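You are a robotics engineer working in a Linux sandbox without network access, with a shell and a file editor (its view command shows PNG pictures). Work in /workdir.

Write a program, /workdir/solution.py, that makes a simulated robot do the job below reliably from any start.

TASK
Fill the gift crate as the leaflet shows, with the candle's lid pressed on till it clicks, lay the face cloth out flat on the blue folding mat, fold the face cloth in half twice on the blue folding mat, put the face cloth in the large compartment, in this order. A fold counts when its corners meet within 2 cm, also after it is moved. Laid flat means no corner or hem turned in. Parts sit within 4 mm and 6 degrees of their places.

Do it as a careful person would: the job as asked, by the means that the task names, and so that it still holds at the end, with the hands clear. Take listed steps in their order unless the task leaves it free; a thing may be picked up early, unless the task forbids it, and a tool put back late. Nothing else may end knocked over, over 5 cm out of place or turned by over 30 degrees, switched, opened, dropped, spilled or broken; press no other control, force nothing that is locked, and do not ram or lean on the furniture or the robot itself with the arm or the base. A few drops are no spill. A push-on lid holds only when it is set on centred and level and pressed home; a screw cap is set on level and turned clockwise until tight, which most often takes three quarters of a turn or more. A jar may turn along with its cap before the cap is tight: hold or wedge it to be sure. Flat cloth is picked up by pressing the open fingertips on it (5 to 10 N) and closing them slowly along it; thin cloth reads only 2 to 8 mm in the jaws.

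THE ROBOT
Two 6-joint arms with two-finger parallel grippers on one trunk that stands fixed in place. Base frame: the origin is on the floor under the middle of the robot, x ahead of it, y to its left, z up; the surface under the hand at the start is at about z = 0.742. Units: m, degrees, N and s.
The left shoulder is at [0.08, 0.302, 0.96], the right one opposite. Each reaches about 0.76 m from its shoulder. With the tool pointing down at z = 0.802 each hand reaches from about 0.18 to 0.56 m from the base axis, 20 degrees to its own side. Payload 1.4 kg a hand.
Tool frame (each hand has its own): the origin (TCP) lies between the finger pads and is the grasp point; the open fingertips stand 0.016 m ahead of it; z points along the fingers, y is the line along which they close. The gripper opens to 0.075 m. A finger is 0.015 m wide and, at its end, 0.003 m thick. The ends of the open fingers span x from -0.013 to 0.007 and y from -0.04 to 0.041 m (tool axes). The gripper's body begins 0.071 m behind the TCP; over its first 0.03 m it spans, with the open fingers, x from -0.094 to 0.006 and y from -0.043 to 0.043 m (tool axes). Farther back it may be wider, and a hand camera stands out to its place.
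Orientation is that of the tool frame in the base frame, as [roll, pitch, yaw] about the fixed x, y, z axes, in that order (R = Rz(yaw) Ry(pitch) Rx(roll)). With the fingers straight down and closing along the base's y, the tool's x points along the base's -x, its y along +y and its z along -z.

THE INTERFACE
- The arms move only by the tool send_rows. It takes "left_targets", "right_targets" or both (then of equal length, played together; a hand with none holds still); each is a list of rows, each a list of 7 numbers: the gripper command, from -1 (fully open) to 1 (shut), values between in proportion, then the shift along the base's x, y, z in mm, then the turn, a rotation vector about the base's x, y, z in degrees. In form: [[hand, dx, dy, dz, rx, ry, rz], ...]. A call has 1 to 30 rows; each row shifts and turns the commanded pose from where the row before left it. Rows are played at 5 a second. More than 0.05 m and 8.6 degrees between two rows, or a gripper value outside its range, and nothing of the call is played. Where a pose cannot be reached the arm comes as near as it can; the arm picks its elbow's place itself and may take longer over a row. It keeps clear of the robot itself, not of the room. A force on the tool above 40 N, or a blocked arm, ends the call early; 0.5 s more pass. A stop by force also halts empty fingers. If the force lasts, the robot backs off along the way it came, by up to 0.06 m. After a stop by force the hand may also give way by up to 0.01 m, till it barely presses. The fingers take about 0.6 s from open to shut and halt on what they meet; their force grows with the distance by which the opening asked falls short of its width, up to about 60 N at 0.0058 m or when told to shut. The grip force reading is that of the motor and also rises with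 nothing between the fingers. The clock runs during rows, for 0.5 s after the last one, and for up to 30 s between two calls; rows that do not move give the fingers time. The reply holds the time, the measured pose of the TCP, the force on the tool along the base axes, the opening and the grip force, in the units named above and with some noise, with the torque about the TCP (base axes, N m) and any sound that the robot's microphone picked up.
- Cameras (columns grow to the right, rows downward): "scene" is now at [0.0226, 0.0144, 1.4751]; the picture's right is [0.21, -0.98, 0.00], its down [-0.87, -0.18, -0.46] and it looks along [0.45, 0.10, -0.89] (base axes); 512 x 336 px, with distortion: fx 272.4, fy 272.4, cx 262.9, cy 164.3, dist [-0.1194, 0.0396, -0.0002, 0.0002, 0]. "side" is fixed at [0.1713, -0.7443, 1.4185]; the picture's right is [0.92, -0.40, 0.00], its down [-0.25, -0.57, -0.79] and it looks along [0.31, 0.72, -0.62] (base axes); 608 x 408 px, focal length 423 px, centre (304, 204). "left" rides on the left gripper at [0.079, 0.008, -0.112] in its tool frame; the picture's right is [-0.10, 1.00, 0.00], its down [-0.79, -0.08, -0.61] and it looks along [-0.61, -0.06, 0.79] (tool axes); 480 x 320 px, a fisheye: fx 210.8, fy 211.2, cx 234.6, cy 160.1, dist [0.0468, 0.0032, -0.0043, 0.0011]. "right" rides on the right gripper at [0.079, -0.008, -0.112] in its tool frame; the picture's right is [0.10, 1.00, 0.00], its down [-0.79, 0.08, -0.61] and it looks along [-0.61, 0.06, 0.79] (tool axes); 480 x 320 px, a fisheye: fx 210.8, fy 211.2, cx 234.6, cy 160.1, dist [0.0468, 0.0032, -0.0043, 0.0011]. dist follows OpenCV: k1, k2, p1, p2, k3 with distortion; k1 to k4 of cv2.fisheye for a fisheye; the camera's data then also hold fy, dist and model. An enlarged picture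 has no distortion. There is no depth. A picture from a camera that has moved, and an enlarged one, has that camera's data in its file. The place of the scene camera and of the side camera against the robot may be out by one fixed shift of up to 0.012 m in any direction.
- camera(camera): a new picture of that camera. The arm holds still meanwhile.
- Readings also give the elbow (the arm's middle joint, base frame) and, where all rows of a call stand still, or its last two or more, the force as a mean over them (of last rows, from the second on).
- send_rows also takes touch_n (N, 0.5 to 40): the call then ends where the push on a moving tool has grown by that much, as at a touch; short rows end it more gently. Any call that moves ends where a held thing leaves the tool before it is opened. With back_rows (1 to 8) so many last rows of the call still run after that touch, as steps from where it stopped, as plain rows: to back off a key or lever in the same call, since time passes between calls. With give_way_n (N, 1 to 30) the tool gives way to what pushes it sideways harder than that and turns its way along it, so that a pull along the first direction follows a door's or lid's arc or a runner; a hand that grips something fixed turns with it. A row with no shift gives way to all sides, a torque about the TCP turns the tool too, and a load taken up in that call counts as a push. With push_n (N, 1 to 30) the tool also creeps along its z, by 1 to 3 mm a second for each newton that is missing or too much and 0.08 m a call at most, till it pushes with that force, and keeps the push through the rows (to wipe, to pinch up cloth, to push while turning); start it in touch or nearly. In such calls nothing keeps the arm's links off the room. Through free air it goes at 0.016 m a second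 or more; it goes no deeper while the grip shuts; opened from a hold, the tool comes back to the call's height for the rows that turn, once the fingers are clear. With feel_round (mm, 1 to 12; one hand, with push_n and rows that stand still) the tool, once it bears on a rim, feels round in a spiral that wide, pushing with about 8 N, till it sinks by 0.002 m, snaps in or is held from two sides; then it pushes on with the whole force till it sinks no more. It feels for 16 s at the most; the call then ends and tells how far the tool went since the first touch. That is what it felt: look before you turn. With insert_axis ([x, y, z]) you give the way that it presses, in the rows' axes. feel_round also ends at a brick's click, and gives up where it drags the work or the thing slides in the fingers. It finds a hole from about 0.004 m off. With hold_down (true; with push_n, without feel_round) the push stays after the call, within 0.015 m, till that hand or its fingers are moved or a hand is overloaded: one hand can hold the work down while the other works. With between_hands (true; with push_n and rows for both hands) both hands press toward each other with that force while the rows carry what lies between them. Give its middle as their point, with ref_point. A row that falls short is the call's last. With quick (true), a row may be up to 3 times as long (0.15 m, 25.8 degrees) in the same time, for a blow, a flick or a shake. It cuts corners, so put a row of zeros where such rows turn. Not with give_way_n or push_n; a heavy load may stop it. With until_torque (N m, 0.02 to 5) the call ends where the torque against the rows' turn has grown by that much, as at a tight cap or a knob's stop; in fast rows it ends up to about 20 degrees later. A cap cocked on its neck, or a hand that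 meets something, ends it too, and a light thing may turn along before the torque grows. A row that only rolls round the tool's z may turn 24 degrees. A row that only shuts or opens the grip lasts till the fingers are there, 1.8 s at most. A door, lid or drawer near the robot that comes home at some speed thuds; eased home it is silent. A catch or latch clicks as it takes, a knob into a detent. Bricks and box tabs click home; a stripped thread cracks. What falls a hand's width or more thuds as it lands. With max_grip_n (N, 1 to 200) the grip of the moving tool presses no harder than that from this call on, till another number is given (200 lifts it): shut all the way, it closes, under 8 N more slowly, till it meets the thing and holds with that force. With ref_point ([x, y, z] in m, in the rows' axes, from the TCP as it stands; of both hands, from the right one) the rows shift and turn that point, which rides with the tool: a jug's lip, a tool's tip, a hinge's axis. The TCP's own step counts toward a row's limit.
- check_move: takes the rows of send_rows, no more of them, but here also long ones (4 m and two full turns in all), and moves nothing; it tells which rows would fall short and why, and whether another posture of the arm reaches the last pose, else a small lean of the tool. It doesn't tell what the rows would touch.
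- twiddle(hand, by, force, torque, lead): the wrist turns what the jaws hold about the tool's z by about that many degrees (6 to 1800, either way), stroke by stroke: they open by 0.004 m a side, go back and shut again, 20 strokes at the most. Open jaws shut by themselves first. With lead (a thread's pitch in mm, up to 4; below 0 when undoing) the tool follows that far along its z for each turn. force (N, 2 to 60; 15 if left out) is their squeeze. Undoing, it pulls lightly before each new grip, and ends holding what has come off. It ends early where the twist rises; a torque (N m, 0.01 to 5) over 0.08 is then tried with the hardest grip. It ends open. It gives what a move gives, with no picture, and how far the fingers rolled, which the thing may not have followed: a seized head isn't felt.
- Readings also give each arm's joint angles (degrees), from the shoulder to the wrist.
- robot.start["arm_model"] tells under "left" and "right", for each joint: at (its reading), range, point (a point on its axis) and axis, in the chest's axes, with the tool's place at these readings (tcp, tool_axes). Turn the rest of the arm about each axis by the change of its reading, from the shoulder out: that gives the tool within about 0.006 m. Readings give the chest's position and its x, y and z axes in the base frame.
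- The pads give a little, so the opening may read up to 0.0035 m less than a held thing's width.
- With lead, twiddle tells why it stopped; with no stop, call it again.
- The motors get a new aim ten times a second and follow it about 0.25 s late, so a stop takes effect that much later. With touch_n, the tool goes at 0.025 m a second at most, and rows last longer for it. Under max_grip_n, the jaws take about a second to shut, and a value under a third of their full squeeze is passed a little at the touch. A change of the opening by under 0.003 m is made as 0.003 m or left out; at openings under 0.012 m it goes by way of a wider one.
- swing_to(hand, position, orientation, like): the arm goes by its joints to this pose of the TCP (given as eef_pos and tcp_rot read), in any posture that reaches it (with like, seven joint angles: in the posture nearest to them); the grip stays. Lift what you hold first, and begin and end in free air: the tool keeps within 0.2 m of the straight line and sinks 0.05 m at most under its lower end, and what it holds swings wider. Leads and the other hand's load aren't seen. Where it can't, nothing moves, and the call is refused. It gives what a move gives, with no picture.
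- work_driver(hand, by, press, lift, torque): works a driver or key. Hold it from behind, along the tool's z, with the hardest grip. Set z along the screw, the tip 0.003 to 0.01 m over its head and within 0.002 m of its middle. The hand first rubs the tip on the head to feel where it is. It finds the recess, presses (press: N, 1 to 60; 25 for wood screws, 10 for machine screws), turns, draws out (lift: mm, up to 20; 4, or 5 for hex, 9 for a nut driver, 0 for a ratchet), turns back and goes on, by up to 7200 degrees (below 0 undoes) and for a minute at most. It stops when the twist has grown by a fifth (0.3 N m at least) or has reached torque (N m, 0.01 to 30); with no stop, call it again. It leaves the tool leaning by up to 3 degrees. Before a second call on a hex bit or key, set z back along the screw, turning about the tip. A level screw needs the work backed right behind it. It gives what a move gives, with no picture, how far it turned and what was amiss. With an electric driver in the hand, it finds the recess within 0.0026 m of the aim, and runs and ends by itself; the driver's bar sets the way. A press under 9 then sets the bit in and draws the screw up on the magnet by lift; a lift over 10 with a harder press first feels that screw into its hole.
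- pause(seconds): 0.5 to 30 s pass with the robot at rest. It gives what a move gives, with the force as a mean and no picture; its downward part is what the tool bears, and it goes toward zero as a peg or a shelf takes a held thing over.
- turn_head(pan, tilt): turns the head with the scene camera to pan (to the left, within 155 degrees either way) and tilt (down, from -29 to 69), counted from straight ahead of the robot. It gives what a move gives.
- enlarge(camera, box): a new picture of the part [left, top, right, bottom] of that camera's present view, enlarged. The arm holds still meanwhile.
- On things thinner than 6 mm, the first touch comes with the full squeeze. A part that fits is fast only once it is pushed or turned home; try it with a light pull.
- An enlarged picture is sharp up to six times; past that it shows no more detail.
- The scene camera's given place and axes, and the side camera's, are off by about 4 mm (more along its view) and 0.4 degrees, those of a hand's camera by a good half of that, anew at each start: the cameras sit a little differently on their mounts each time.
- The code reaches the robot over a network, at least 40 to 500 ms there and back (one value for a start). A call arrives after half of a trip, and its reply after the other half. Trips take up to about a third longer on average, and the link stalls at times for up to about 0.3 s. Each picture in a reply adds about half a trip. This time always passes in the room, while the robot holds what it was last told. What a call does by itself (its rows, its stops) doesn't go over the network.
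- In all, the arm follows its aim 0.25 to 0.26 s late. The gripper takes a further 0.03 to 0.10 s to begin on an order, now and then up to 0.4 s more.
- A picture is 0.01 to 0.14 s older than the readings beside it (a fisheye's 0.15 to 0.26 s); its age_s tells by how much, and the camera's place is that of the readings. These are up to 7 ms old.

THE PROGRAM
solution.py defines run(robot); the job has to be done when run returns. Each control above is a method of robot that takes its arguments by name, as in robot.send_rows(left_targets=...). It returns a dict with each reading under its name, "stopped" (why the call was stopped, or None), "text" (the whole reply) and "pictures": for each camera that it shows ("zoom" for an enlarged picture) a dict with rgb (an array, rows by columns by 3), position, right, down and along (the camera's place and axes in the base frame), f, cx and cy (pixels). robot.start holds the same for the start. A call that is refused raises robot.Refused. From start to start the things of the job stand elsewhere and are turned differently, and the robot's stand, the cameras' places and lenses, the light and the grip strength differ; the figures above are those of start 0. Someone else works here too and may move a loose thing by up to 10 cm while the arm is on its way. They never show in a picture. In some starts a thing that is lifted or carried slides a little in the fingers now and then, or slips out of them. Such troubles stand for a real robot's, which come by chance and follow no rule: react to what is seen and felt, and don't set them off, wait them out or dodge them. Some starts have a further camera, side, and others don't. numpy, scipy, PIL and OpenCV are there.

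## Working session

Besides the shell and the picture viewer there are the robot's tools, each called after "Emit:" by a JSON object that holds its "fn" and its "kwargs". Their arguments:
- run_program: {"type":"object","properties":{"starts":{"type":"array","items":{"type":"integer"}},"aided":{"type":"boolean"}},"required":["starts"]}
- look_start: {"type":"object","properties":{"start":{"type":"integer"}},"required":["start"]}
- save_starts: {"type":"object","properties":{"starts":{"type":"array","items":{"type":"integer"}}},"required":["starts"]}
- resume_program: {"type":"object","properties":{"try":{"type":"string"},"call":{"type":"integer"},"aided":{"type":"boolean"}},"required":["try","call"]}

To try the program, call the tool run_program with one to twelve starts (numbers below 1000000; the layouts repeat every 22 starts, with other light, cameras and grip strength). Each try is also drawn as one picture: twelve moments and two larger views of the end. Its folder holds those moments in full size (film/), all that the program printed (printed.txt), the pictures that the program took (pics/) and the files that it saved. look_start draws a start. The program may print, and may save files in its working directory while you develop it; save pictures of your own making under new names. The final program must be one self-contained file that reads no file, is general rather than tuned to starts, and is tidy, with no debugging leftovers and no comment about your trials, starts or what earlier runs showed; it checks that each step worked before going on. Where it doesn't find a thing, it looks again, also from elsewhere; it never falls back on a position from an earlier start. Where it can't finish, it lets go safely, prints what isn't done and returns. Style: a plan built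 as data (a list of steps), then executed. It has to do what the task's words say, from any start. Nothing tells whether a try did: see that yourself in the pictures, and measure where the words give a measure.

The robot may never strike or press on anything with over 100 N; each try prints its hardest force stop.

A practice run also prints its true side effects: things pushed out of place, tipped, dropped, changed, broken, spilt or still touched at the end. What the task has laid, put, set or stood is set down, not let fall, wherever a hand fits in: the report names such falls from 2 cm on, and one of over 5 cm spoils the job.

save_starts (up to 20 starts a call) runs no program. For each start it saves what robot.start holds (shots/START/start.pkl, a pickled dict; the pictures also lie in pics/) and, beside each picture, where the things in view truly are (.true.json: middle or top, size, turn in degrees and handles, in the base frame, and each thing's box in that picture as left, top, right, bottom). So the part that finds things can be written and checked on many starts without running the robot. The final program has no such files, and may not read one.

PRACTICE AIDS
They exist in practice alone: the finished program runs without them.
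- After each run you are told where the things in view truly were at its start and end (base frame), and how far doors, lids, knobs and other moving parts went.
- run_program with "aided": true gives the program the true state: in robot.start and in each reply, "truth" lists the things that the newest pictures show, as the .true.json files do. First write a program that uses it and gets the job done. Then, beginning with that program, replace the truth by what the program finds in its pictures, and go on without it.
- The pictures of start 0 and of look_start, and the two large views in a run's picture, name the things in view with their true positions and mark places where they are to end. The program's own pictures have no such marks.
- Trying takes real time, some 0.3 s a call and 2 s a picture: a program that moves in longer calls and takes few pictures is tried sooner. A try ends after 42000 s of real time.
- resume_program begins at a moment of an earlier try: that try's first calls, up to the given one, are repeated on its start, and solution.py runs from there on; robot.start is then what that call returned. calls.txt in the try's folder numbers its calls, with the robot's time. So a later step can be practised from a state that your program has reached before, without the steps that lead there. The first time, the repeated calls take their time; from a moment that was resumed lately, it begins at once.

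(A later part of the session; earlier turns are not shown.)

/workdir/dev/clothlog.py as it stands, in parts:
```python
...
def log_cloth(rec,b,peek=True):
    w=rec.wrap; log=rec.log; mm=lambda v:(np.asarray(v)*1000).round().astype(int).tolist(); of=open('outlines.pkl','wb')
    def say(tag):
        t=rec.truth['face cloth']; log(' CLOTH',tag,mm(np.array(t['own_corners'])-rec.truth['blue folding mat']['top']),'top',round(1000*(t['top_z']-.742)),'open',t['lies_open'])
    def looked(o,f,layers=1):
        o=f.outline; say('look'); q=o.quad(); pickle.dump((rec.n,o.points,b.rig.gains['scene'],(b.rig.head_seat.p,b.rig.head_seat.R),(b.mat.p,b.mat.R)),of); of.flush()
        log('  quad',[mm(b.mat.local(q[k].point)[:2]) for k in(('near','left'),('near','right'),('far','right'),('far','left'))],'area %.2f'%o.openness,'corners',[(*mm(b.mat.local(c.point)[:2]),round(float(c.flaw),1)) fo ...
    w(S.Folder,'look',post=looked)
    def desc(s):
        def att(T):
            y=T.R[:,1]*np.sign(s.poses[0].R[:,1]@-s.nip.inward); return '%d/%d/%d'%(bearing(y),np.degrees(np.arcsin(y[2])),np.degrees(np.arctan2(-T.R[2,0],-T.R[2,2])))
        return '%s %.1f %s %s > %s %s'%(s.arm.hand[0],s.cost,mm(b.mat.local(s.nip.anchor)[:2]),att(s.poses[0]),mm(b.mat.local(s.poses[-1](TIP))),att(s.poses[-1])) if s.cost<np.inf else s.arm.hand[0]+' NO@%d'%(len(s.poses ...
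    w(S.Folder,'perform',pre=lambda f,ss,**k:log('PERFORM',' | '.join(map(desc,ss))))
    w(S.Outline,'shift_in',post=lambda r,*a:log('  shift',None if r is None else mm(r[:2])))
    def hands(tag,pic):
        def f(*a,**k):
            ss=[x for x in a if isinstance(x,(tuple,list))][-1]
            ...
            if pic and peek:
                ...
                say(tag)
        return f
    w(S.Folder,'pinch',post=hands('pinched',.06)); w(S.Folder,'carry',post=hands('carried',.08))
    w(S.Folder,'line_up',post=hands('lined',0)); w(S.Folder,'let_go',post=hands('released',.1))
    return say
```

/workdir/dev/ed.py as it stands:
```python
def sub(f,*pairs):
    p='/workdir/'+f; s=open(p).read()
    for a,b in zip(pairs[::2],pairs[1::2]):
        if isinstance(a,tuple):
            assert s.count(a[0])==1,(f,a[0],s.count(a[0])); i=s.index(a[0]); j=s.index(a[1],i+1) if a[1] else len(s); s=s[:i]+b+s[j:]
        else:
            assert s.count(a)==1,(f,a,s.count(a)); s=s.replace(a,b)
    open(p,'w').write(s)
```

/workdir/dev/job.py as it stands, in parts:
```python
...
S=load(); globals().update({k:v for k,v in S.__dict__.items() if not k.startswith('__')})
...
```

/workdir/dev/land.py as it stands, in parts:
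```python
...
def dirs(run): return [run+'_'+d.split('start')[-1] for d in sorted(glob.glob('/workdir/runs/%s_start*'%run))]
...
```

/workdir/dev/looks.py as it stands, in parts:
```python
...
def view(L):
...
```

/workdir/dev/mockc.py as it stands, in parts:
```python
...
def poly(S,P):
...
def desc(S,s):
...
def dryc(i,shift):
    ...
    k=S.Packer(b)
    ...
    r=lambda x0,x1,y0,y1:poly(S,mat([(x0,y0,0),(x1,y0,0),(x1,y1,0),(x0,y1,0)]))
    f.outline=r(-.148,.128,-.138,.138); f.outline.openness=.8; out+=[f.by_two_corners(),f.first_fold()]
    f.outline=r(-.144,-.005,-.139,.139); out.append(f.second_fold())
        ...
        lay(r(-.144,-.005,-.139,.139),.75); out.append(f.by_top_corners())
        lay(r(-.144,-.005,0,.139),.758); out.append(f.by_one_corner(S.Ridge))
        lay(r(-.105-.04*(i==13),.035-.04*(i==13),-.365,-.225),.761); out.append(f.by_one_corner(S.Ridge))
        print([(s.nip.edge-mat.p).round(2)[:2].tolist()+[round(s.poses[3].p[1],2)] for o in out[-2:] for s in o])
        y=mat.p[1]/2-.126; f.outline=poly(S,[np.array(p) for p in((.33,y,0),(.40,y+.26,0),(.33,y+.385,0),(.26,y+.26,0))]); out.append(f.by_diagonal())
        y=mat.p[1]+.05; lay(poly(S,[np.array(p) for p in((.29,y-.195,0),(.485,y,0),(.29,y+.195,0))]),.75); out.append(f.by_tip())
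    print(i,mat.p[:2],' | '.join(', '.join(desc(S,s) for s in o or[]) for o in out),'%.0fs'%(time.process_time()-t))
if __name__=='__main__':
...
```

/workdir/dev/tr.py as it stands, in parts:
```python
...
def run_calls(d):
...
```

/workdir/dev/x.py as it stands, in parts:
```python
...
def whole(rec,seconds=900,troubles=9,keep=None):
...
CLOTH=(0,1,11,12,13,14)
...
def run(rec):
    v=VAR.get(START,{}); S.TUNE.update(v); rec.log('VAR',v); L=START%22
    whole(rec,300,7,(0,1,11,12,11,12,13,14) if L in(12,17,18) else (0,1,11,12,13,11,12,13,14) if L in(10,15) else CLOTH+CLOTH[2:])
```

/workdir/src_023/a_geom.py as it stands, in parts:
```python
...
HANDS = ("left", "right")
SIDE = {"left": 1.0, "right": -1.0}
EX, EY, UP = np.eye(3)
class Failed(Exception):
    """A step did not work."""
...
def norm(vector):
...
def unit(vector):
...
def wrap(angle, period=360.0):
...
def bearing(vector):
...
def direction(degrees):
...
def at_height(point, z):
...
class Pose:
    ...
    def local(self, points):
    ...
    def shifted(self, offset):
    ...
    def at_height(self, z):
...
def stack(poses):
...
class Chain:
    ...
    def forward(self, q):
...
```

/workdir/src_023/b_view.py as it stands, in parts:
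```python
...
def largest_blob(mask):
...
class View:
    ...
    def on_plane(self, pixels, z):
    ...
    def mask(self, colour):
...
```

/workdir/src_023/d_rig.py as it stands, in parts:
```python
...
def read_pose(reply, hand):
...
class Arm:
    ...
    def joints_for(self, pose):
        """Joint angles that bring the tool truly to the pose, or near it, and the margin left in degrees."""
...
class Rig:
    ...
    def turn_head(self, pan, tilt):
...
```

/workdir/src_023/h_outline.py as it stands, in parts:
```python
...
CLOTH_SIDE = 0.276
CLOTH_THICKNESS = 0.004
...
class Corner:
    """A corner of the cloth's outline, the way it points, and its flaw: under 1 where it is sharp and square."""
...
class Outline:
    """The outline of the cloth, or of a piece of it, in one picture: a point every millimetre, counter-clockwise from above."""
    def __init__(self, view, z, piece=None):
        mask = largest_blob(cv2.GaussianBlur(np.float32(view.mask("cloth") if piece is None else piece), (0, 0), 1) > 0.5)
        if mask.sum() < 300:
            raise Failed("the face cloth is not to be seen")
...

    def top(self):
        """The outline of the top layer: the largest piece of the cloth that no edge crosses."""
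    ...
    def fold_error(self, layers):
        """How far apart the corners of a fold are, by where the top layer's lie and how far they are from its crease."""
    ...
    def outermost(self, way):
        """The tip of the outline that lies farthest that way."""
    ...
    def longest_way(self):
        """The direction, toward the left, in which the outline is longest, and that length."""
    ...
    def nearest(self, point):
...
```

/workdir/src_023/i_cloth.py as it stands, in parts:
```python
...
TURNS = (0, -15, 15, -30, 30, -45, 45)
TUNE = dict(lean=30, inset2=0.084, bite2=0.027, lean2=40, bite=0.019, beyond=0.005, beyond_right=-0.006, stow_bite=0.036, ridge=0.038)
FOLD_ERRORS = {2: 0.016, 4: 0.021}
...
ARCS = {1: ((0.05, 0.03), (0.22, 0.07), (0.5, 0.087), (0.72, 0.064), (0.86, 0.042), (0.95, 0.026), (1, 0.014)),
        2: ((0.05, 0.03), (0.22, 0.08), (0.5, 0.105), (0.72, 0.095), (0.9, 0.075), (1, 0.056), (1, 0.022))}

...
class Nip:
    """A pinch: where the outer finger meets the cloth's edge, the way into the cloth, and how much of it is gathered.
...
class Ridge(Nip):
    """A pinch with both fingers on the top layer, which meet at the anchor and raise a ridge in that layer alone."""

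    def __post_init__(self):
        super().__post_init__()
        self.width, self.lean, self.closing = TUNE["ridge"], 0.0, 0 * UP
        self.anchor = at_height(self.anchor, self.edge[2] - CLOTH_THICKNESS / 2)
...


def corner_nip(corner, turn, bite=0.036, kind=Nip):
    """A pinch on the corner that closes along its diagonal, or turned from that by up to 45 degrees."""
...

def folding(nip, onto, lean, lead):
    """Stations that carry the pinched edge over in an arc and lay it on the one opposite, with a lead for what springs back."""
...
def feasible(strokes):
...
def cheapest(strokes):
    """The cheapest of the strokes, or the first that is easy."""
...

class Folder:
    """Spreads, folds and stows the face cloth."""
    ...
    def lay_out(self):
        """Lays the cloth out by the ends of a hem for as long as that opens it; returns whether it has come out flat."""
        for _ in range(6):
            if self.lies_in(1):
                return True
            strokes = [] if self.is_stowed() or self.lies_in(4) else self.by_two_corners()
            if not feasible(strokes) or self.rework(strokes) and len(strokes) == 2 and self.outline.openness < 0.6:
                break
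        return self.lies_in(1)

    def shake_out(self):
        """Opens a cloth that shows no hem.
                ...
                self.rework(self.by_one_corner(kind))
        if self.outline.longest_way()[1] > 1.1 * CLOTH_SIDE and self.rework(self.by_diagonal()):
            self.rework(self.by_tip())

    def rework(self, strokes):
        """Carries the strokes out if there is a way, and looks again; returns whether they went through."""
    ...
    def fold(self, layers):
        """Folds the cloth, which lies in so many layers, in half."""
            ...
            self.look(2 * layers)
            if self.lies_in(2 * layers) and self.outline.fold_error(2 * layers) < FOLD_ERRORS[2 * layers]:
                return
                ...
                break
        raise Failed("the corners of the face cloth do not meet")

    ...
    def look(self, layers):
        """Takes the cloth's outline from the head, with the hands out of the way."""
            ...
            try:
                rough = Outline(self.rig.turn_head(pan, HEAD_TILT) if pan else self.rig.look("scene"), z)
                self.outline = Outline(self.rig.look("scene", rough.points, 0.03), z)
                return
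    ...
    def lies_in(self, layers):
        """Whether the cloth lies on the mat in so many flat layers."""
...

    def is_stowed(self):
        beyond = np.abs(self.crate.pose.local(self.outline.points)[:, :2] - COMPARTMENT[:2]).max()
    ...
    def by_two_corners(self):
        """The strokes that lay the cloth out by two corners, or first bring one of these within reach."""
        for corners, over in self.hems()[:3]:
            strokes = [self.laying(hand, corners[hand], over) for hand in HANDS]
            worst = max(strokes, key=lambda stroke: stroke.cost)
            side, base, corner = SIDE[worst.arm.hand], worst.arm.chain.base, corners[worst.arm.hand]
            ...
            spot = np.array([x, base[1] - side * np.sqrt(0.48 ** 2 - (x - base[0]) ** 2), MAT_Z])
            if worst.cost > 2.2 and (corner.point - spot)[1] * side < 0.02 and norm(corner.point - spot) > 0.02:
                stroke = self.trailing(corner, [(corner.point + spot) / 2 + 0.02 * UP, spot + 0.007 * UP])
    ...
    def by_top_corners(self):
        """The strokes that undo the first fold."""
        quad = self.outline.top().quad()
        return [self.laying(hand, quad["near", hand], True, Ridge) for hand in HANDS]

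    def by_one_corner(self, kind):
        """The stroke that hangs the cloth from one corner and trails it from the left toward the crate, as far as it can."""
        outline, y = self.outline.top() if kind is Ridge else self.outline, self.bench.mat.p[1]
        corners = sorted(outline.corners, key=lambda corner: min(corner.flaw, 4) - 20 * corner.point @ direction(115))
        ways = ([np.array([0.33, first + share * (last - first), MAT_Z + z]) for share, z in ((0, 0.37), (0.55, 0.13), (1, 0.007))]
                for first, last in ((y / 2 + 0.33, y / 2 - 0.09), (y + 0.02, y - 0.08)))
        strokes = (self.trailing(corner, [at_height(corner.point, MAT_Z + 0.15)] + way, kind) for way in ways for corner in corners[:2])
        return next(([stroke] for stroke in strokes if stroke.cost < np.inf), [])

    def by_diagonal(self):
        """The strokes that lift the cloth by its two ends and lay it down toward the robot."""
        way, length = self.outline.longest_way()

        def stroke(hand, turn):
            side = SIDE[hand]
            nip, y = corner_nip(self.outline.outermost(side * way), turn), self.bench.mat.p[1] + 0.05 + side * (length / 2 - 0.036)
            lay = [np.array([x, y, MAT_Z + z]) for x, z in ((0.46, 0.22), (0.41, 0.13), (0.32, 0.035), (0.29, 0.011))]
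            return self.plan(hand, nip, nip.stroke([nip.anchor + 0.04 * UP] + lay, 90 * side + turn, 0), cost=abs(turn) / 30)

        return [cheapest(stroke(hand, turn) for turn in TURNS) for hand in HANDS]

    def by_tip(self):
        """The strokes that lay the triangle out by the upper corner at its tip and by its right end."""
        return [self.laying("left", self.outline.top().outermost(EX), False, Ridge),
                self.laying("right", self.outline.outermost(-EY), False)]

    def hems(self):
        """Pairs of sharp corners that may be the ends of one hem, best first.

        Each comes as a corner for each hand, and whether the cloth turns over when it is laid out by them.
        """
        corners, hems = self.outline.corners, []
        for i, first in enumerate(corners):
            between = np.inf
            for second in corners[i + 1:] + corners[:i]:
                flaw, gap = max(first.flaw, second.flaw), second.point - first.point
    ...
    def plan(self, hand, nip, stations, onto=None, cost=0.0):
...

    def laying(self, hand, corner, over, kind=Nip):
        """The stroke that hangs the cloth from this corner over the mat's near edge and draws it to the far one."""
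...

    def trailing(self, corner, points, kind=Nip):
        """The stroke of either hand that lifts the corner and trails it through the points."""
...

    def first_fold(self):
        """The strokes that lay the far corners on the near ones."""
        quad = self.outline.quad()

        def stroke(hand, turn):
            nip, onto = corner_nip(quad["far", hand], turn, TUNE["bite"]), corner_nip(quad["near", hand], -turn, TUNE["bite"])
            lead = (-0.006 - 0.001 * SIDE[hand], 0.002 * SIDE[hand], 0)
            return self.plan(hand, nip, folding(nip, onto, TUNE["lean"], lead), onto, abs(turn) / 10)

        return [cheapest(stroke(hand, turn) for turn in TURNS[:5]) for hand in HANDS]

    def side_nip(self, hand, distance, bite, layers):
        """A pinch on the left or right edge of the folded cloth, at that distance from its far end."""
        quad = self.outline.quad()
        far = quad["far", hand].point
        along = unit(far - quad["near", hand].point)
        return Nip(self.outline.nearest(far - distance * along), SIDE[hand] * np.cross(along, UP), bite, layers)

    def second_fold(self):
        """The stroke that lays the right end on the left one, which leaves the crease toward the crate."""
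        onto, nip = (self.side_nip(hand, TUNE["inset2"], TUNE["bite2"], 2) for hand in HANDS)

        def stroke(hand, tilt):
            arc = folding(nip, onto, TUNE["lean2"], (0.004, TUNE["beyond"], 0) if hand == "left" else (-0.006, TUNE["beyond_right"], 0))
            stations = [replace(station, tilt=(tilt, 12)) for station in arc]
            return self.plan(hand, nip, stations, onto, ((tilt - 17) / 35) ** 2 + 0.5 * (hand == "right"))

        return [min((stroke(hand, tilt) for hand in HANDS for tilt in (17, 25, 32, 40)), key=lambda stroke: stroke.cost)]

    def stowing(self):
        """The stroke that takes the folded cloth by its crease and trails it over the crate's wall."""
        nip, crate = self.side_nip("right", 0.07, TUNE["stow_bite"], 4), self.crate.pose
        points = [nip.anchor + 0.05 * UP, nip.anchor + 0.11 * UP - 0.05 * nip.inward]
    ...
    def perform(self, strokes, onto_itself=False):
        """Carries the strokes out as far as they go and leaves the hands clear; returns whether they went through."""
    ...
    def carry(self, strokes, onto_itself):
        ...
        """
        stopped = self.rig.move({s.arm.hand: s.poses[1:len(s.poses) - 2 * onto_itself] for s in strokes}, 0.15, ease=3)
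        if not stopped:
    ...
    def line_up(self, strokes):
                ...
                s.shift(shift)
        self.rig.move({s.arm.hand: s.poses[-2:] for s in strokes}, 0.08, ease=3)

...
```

View /workdir/view/a.png

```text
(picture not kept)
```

```bash
cd /workdir/dev; python - <<'E'
from land import *
def gap(P):
    (a,ra),(b,rb)=[(P[h](HAND_BALLS[h][0]),HAND_BALLS[h][1]) for h in HANDS]
    return (norm(a[:,None]-b)-ra[:,None]-rb).min()
for d in dirs('023')+dirs('019'):
    C=run_calls(d); out=[]; ok=1
    for n in (C if isinstance(C,dict) else range(len(C))):
        r=C[n][2]
        if isinstance(r,dict) and 'left_eef_pos' in r:
            g=gap({h:read_pose(r,h) for h in HANDS})
            if 'other arm' in r['text']: out.append((n,round(g*1000)))
            else: ok=min(ok,g)
    print(d,round(ok*1000),out[:4],end=' | ')
E
grep -n "def free_hands" -A26 ../src/g_crate.py; grep -n "PARKED =" -A2 ../src/*.py; head -22 ../src/a_geom.py
```

```text
023_286 65 [] | 023_287 17 [(181, 23), (185, 19), (187, 19), (189, 22)] | 023_291 81 [] | 023_293 44 [] | 023_294 44 [] | 023_296 62 [] | 023_298 46 [] | 023_299 51 [] | 023_301 61 [] | 023_302 42 [(182, 34)] | 023_303 51 [] | 023_304 43 [] | 019_176 52 [] | 019_177 51 [] | 019_181 80 [] | 019_183 42 [] | 019_184 40 [(107, 54), (108, 38), (109, 39)] | 019_186 40 [] | 019_188 43 [] | 019_191 48 [] | 019_192 41 [] | 019_193 36 [] | 019_194 43 [] | 019_197 33 [(138, 37)] | 239:    def free_hands(self):
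240-        """After a mishap: sets down what is still held, and lifts both hands clear."""
241-        self.rig.call("pause", seconds=0.5)
242-        for arm in self.bench.arms.values():
243-            if arm.load and arm.opening < 0.0015:
244-                arm.load.pose, arm.load = None, None
245-            if not arm.load and arm.width == 0:
246-                self.rig.grip({arm.hand: min(arm.opening + 0.012, FULL_OPENING)})
247-            if arm.pose.p[2] < 0.88:
248-                self.rig.move({arm.hand: arm.aim.raised(0.88 - arm.pose.p[2])}, 0.12)
249-            self.rig.take_bearings(arm)
250-        for arm in self.bench.arms.values():
251-            if arm.load:
252-                spot = self.stages(arm.load)[0].p
253-                places = stack([arm.load.resting(spot, about(UP, yaw) @ self.carry.place.R) for yaw in range(0, 360, 10)])
254-                costs = awkwardness(arm, places @ arm.held.inv(), arm.opening + 0.016, self.bench.things(arm.load), 0.02)
255-                self.set_down(arm, places[costs.argmin()])
256-
257-    def seat(self, arm, place):
258-        """Lines the load up by eye over its place in the host's frame, and works it in from a slant."""
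259-        part, fit, rig = arm.load, FITS[arm.load.name], self.rig
260-        host, rear = self.parts[fit.host], self.parts["crate"].pose.R[:, 0]
261-        onward = rear if part.round else (host.pose @ place).R[:, 0] * (1 if arm.held.R[0, 0] > 0 else -1)
262-        back, _, slant, _ = fit.way[0]
263-
264-        def tool(*point):
265-            return self.entering(part, host.pose @ place, onward, *point) @ arm.held.inv()
../src/f_bench.py:5:PARKED = {hand: Pose((0.26, 0.50 * SIDE[hand], 0.95), attitude(0, 10)) for hand in HANDS}
../src/f_bench.py-6-HEAD_TILT = 54
../src/f_bench.py-7-SURE, LIKELY = 0.68, 0.5
"""Packs the bath gift crate as its leaflet shows, then spreads, folds and stows the face cloth.

The grid of the folding mat is the common frame: the head camera and both arms are calibrated
against it, and all poses below are in that frame (close to the base frame), in metres.
"""
from dataclasses import dataclass, replace
from functools import partial

import cv2
import numpy as np
from scipy import ndimage
from scipy.spatial import cKDTree

cv2.setNumThreads(1)

HANDS = ("left", "right")
SIDE = {"left": 1.0, "right": -1.0}
EX, EY, UP = np.eye(3)


class Failed(Exception):
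    """A step did not work."""
```

```bash
cd /workdir/dev; python - <<'E'
from ed import sub
sub('src/a_geom.py','from functools import partial\n','from functools import cache, partial\nfrom itertools import product\n')
sub('src/h_outline.py',
'''        mask = largest_blob(cv2.GaussianBlur(np.float32(view.mask("cloth") if piece is None else piece), (0, 0), 1) > 0.5)
''','''        mask = largest_blob(cv2.GaussianBlur(np.float32(view.mask("cloth") if piece is None else piece), (0, 0), 1) > 0.5)
''')
sub('src/i_cloth.py',
('TUNE = ','\n'),'TUNE = dict(lean=30, inset2=0.084, bite2=0.025, lean2=40, bite=0.019, beyond=-0.002, roll=0, stow_bite=0.036, ridge=0.036, ridge2=0.042)',
'(0.22, 0.08), (0.5, 0.105), (0.72, 0.095), (0.9, 0.075), (1, 0.056), (1, 0.022))','(0.21, 0.08), (0.47, 0.105), (0.68, 0.095), (0.85, 0.075), (0.936, 0.056), (0.976, 0.038), (1, 0.021))',
'''    """A pinch with both fingers on the top layer, which meet at the anchor and raise a ridge in that layer alone."""''',
'''    """A pinch with both fingers on the cloth, which meet at the anchor and raise a ridge in its upper layers."""''',
'= TUNE["ridge"], 0.0, 0 * UP','= TUNE["ridge" if self.layers == 1 else "ridge2"], 0.0, 0 * UP',
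'''class Folder:''','''def hand_gap(strokes):
    """How near the two hands come to each other, as the robot reckons it."""
    left, right = (stack([s.arm.chain.forward(s.arm.joints_for(pose)[0]) for pose in s.poses])(HAND_BALLS[s.arm.hand][0]) for s in strokes)
    return (norm(left[:, :, None] - right[:, None]) - HAND_BALLS["left"][1][:, None] - HAND_BALLS["right"][1]).min()


def both_hands(stroke):
    """Of the strokes that each hand can make with its pinch turned this way or that, the cheapest two that leave room."""
    stroke = cache(stroke)
    best = [cheapest(stroke(hand, turn) for turn in TURNS[:5]) for hand in HANDS]
    if not feasible(best) or hand_gap(best) > 0.037:
        return best
    pairs = filter(feasible, product(*([stroke(hand, turn) for turn in TURNS] for hand in HANDS)))
    return next((pair for pair in sorted(pairs, key=lambda pair: pair[0].cost + pair[1].cost) if hand_gap(pair) > 0.045), [])


class Folder:''',
('''        for _ in range(6):
            if self.lies_in(1):''','    def shake_out'),'''        for _ in range(6):
            if self.lies_in(1) and feasible(self.first_fold()):
                return True
            strokes = [] if self.is_stowed() or self.lies_in(4) else self.by_two_corners()
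            if not feasible(strokes) or self.rework(strokes) and len(strokes) == 2 and self.outline.openness < 0.6:
                break
        return self.lies_in(1)

''',
'''        if self.outline.longest_way()[1] > 1.1 * CLOTH_SIDE and self.rework(self.by_diagonal()):
            self.rework(self.by_tip())
''','''        if self.outline.longest_way()[1] > 1.1 * CLOTH_SIDE and self.rework(self.by_diagonal()):
            self.rework(self.by_two_corners() or self.by_tip())
''',
('''            if self.lies_in(2 * layers) and self.outline.fold_error''','        raise Failed("the corners'),
'''            if self.is_folded(2 * layers):
                return
            if self.lies_in(4):
                self.perform(self.by_top_half())
                self.look(2)
            if not self.is_folded(layers):
                break
''',
'''    def is_stowed(self):''','''    def is_folded(self, layers):
        return self.lies_in(layers) and (layers == 1 or self.outline.fold_error(layers) < FOLD_ERRORS[layers])

    def is_stowed(self):''',
'''                rough = Outline(self.rig.turn_head(pan, HEAD_TILT) if pan else self.rig.look("scene"), z)
''','''                view = self.rig.turn_head(pan, HEAD_TILT) if pan else self.rig.look("scene")
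                places = view.on_plane(np.dstack(np.indices(view.size[::-1])[::-1]), z)
                rough = Outline(view, z, view.mask("cloth") & (norm(places - self.bench.mat.p) < 0.75))
''',
'''            strokes = [self.laying(hand, corners[hand], over) for hand in HANDS]
            worst =''','''            strokes = both_hands(partial(self.laying, corners, over, ()))
            if not strokes:
                continue
            worst =''',
'''            if worst.cost > 2.2 and (corner.point - spot)[1] * side < 0.02 and norm(corner.point - spot) > 0.02:''',
'''            astray = (corner.point - spot)[1] * side < 0.02 and norm(corner.point - spot) > 0.02
            if worst.cost > 2.2 and astray and self.outline.openness < 0.75:''',
('''        quad = self.outline.top().quad()
        return [self.laying''','    def hems(self):'),'''        quad = self.outline.top().quad()
        return both_hands(partial(self.laying, {hand: quad["near", hand] for hand in HANDS}, True, HANDS))

    def by_top_half(self):
        """The stroke that undoes the second fold."""
        nip = side_nip(self.outline.top(), "left", 0.07, 0.028, 2, Ridge)
        points = [at_height(nip.anchor + share * 0.225 * nip.inward, MAT_Z + height) for share, height in ARCS[2]]
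        stations, onto = nip.stroke(points, nip.facing, 30), Nip(points[-1], -nip.inward, 0.0)
        return [min((self.plan(hand, nip, stations, onto) for hand in HANDS), key=lambda stroke: stroke.cost)]

    def by_one_corner(self, kind):
        """The stroke that hangs the cloth from one corner and trails it from the left toward the crate, as far as it can."""
        outline, mat = self.outline.top() if kind is Ridge else self.outline, self.bench.mat
        corners = sorted(outline.corners, key=lambda corner: min(corner.flaw, 4) - 20 * corner.point @ direction(115))
        last = -0.09 - mat.p[1] / 2
        ways = (list(mat([(-0.05, last + length, 0.37), (-0.05, last + 0.45 * length, 0.13), (-0.05, last, 0.007)]))
                for length in (0.42, 0.25, 0.1))
        strokes = (self.trailing(corner, [at_height(corner.point, MAT_Z + 0.15)] + way, kind) for way in ways for corner in corners[:2])
        return next(([stroke] for stroke in strokes if stroke.cost < np.inf), [])

    def by_diagonal(self):
        """The strokes that lift the cloth by its two ends and lay it down toward the robot."""
        way, length = self.outline.longest_way()

        def stroke(hand, turn):
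            side = SIDE[hand]
            nip, y = corner_nip(self.outline.outermost(side * way), turn), 0.05 + side * (length / 2 - 0.036)
            lay = list(self.bench.mat([(0.07, y, 0.24), (0.05, y, 0.17), (-0.06, y, 0.035), (-0.09, y, 0.011)]))
            return self.plan(hand, nip, nip.stroke([nip.anchor + 0.04 * UP] + lay, 90 * side + turn, 0), cost=abs(turn) / 30)

        return both_hands(stroke)

    def by_tip(self):
        """The strokes that lay the triangle out by the upper corner at its tip and by its right end."""
        corners = {"left": self.outline.top().outermost(EX), "right": self.outline.outermost(-EY)}
        return both_hands(partial(self.laying, corners, False, ["left"]))

''',
('    def laying(self, hand','    def trailing('),'''    def laying(self, corners, over, on_top, hand, turn):
        """The stroke that hangs the cloth from a hand's corner over the mat's near edge and draws it to the far one.

        The hands listed in `on_top` take their corner off other layers.
        """
        mat, side = self.bench.mat, SIDE[hand]
        far = CLOTH_SIDE / 2 + 0.002 - 0.012 * over - 0.15 * max(0, mat.p[0] - 0.44)
        place = Corner(mat((far, side * (CLOTH_SIDE / 2 + 0.006) - 0.004, 0)), mat.R @ unit((1, side, 0)), 0)
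        nip, end = corner_nip(corners[hand], turn, kind=Ridge if hand in on_top else Nip), corner_nip(place, -turn if over else turn)
        x, y, _ = mat.local(end.anchor)
        lay = list(mat([(-0.13, y, 0.3), (-0.17, y, 0.29), (-0.165, y, 0.25), (-0.11, y, 0.19),
                        (0, y, 0.1), (x - 0.03, y, 0.035), (x, y, CLOTH_THICKNESS + 0.007)]))
        lift = [nip.anchor + 0.04 * UP, at_height(0.6 * nip.anchor + 0.4 * lay[0], MAT_Z + 0.2)]
        return self.plan(hand, nip, nip.stroke(lift + lay, end.facing + 180 * over, 30 * over), end, abs(turn) / 15)

''',
('    def first_fold(self):','    def stowing('),'''    def first_fold(self):
        """The strokes that lay the far corners on the near ones.

        They aim a little to the left, since the second fold pushes its inner layer out. They stop short if the pinches
        are askew, since the hem then curls under and unrolls when it is let go.
        """
        quad = self.outline.quad()

        def stroke(short, hand, turn):
            nip, onto = corner_nip(quad["far", hand], turn, TUNE["bite"]), corner_nip(quad["near", hand], -turn, TUNE["bite"])
            lead = (short - 0.0085, 0.008 + 0.002 * SIDE[hand], 0)
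            return self.plan(hand, nip, folding(nip, onto, TUNE["lean"], lead), onto, abs(turn) / 10)

        strokes = both_hands(partial(stroke, 0.0))
        askew = sum(abs(wrap(s.nip.facing - bearing(quad["far", s.arm.hand].outward))) for s in strokes)
        return both_hands(partial(stroke, 0.0005 * askew)) if askew > 1 else strokes

    def second_fold(self):
        """The stroke that lays the right end on the left one, which leaves the crease toward the crate."""
        onto, nip = (side_nip(self.outline, hand, TUNE["inset2"], TUNE["bite2"], 2) for hand in HANDS)

        def stroke(hand, tilt):
            arc = folding(nip, onto, TUNE["lean2"], (0.005 + 0.005 * SIDE[hand], nip.bite + TUNE["beyond"], 0))
            arc[-3].point[1] += TUNE["roll"]
            stations = [replace(station, tilt=(tilt, 12)) for station in arc]
            return self.plan(hand, nip, stations, onto, ((tilt - 17) / 35) ** 2 + 0.5 * (hand == "right"))

        return [min((stroke(hand, tilt) for hand in HANDS for tilt in (17, 25, 32, 40)), key=lambda stroke: stroke.cost)]

''',
'self.side_nip("right", 0.07,','side_nip(self.outline, "right", 0.07,',
'''def folding(nip''','''def side_nip(outline, hand, distance, bite, layers, kind=Nip):
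    """A pinch on the left or right edge of the folded cloth, at that distance from its far end."""
    quad = outline.quad()
    far = quad["far", hand].point
    along = unit(far - quad["near", hand].point)
    return kind(outline.nearest(far - distance * along), SIDE[hand] * np.cross(along, UP), bite, layers)


def folding(nip''',
's.poses[1:len(s.poses) - 2 * onto_itself]','s.poses[1:len(s.poses) - (1 + s.nip.layers) * onto_itself]',
'{s.arm.hand: s.poses[-2:] for s in strokes}','{s.arm.hand: s.poses[-1 - s.nip.layers:] for s in strokes}',
'''        if low:
''','''        if len(low) == 2:
            low["left"] = low["left"].shifted(0.05 * EY)
        if low:
''')
sub('dev/clothlog.py',"post=hands('lined',0))","post=hands('lined',.09))")
sub('dev/mockc.py',"out.append(f.by_one_corner(S.Ridge))\n        lay(r(-.105","out+=[f.by_top_half(),f.by_one_corner(S.Ridge)]\n        lay(r(-.105",
"y=mat.p[1]/2-.126; f.outline=poly(S,[np.array(p) for","y=mat.p[1]/2-.126; f.outline=poly(S,[np.array(p)+(mat.p[0]-.38,0,0) for",
"lay(poly(S,[np.array(p) for p in((.29","lay(poly(S,[np.array(p)+(mat.p[0]-.38,0,0) for p in((.29",
"f.outline=r(-.148,.128,-.138,.138)","e=.15*max(0,mat.p[0]-.44); f.outline=r(-.135-e,.141-e,-.138,.138)",
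"+[round(s.poses[3].p[1],2)]","+[round(float(s.poses[3].p[1]),2)]",
"', '.join(desc(S,s) for s in o or[]) for o in out)","', '.join(desc(S,s) for s in o or[])+(' g%d'%(1000*S.hand_gap(o)) if len(o)==2 and S.feasible(o) else '') for o in out)")
E
(REC=1 python mockc.py 0 0 5 13 17 > /tmp/m1.txt 2>&1 &) ; python mockc.py 0 0 1 5 7 13 17 2>&1 | tail; sleep 20; cat /tmp/m1.txt
```

```text
0 [0.38  0.065] l 2.0 -97/-5/-20>-61/0/-5 | l 1.4 2/-5/10>-49/0/17 | l 1.2 144/-5/25>-125/29/25, r 1.0 -144/-5/25>135/14/17 g84 | l 2.8 48/-8/25>-25/0/10, r 2.0 -45/-8/17>35/10/25 g107 | l 1.4 -81/-14/9>-100/39/10 | r 0.6 -90/-17/2>-90/-10/10 12s
1 [ 0.48  -0.085] l 0.7 11/-5/10>45/0/40, r 1.0 -133/-5/2>-44/0/25 g84 | l 1.9 -9/-5/10>-61/14/17 | l 0.9 144/-5/2>-125/29/40, r 1.6 -144/-5/-5>125/14/25 g45 | l 1.2 50/-8/40>-34/29/10, r 2.5 -54/-8/25>25/20/2 g118 | r 1.8 -99/-14/32>-75/29/32 | r 0.4 -90/-17/17>-95/-9/17 8s
5 [ 0.38  -0.085] l 0.4 15/-5/10>45/0/25, r 1.1 -123/-5/-20>-44/0/25 g48 | l 1.6 15/-5/10>-22/14/17 | l 0.6 144/-5/32>-135/29/25, r 1.7 -144/-5/25>125/14/17 g96 | l 1.8 48/-8/25>-35/10/25, r 2.9 -48/-8/10>25/0/10 g96 | r 3.7 -90/-14/2>-105/19/10 | r 0.6 -87/-17/2>-92/-10/10 11s
7 [ 0.48  -0.035] l 0.7 16/-5/10>54/0/32, r 0.9 -128/-5/2>-45/0/25 g91 | l 1.8 -10/-5/10>-59/14/17 | l 0.9 144/-5/2>-125/29/40, r 1.5 -144/-5/2>125/14/25 g45 | l 1.5 50/-8/40>-34/29/10, r 2.2 -54/-8/25>34/29/2 g111 | l 1.2 -99/-14/47>-95/39/32 | r 0.4 -90/-17/17>-92/-10/17 10s
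13 [ 0.53  -0.085] l 0.9 25/-5/25>55/0/40, r 0.9 -119/-5/17>-55/0/32 g81 | l 2.1 37/-5/25>-3/14/25 | l 1.1 144/-5/2>-125/29/47, r 1.8 -144/-5/-5>115/14/32 g45 | l 1.7 54/-8/47>-25/29/10, r 5.1 -56/-8/32>30/29/-4 g106 | r 1.9 -99/-14/32>-75/29/32 | r 0.5 -90/-17/24>-97/-10/25 7s
17 [0.43  0.115] l 0.6 -132/-5/-5>-87/0/2 | l 1.5 -8/-5/17>-60/14/17 | l 1.3 144/-5/-5>-125/14/25, r 1.2 -141/-5/2>125/14/25 g51 | l 2.3 50/-8/25>-24/10/2, r 1.7 -54/-8/25>34/29/17 g117 | l 0.5 -99/-14/17>-90/39/17 | r 0.5 -87/-17/17>-90/-10/17 10s
```

```bash
cd /workdir/dev; cat /tmp/m1.txt; pgrep -f mockc
```

```text
[[-0.14, 0.13, 0.36], [-0.1, -0.22, 0.36]]
0 [0.38  0.065] r 0.6 -90/-17/2>-90/-10/10 | l 1.0 143/0/17>-125/29/25, r 0.9 -143/0/17>135/14/17 g70 | l 1.3 90/0/2>90/14/10 | l 1.7 159/0/10>-154/0/17 | l 1.6 143/0/25>-170/-14/17 | l 0.5 90/-5/10>90/0/2, r 1.2 -99/-5/25>-90/0/2 g215 | l 0.6 6/0/17>55/0/25, r 0.5 -90/-5/2>-45/0/25 g82 22s
[[-0.14, 0.14, 0.29], [-0.1, -0.22, 0.28]]
5 [ 0.38  -0.085] r 0.6 -87/-17/2>-92/-10/10 | l 0.6 143/0/25>-135/29/25, r 1.3 -143/0/17>125/14/17 g70 | r 0.6 93/0/2>90/29/2 | l 1.4 144/0/25>-179/-14/17 | r 2.6 132/0/10>180/-14/25 | l 0.6 90/-5/10>90/0/2, r 0.5 -90/-5/10>-90/0/2 g215 | l 0.4 6/0/25>45/0/25, r 0.6 -90/-5/2>-45/0/25 g88 21s
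[[-0.14, 0.14, 0.29], [-0.15, -0.22, 0.11]]
13 [ 0.53  -0.085] r 0.5 -90/-17/24>-97/-10/25 | l 1.1 143/0/2>-125/29/47, r 1.8 -143/0/2>115/14/32 g51 | r 0.4 93/0/25>90/29/25 | l 1.7 144/0/2>-170/-14/32 | r 1.8 129/0/17>170/-14/25 | l 0.5 90/-5/25>90/0/25, r 0.4 -90/-5/25>-90/0/25 g215 | l 1.6 9/0/55>45/0/47, r 0.7 -99/-5/17>-55/0/32 g128 17s
[[-0.14, 0.14, 0.38], [-0.1, -0.22, 0.39]]
17 [0.43  0.115] r 0.5 -87/-17/17>-90/-10/17 | l 1.3 143/0/-4>-125/14/25, r 1.2 -140/0/10>125/14/25 g51 | l 0.7 90/0/17>85/29/25 | l 1.8 144/0/-5>-169/0/25 | l 1.6 144/0/17>-169/0/25 | l 0.3 90/-5/17>90/0/17, r 2.9 -51/-5/-12>-60/0/25 g209 | l 0.7 6/0/17>55/0/25, r 0.6 -93/-5/10>-45/0/32 g91 20s
```

```bash
cd /workdir/dev; python - <<'E'
from ed import sub
sub('dev/x.py',('VAR=','\n'),"VAR={308+i:v for I,v in(((1,7,15,18),dict(roll=.006)),((13,8,12,21),dict(beyond=.004))) for i in I}",
('    whole(rec,300',None),'''    S.FOLD_ERRORS[4]=.05; fe=S.Outline.fold_error; first=[L in(1,5,7,8,10,13,15,21)]
    S.Outline.fold_error=lambda o,n:fe(o,n)+(.1 if n==4 and first and first.pop() else 0)
    whole(rec,225,2,CLOTH)
''')
E
cp -r ../src ../src_024
```

```text
(no output)
```

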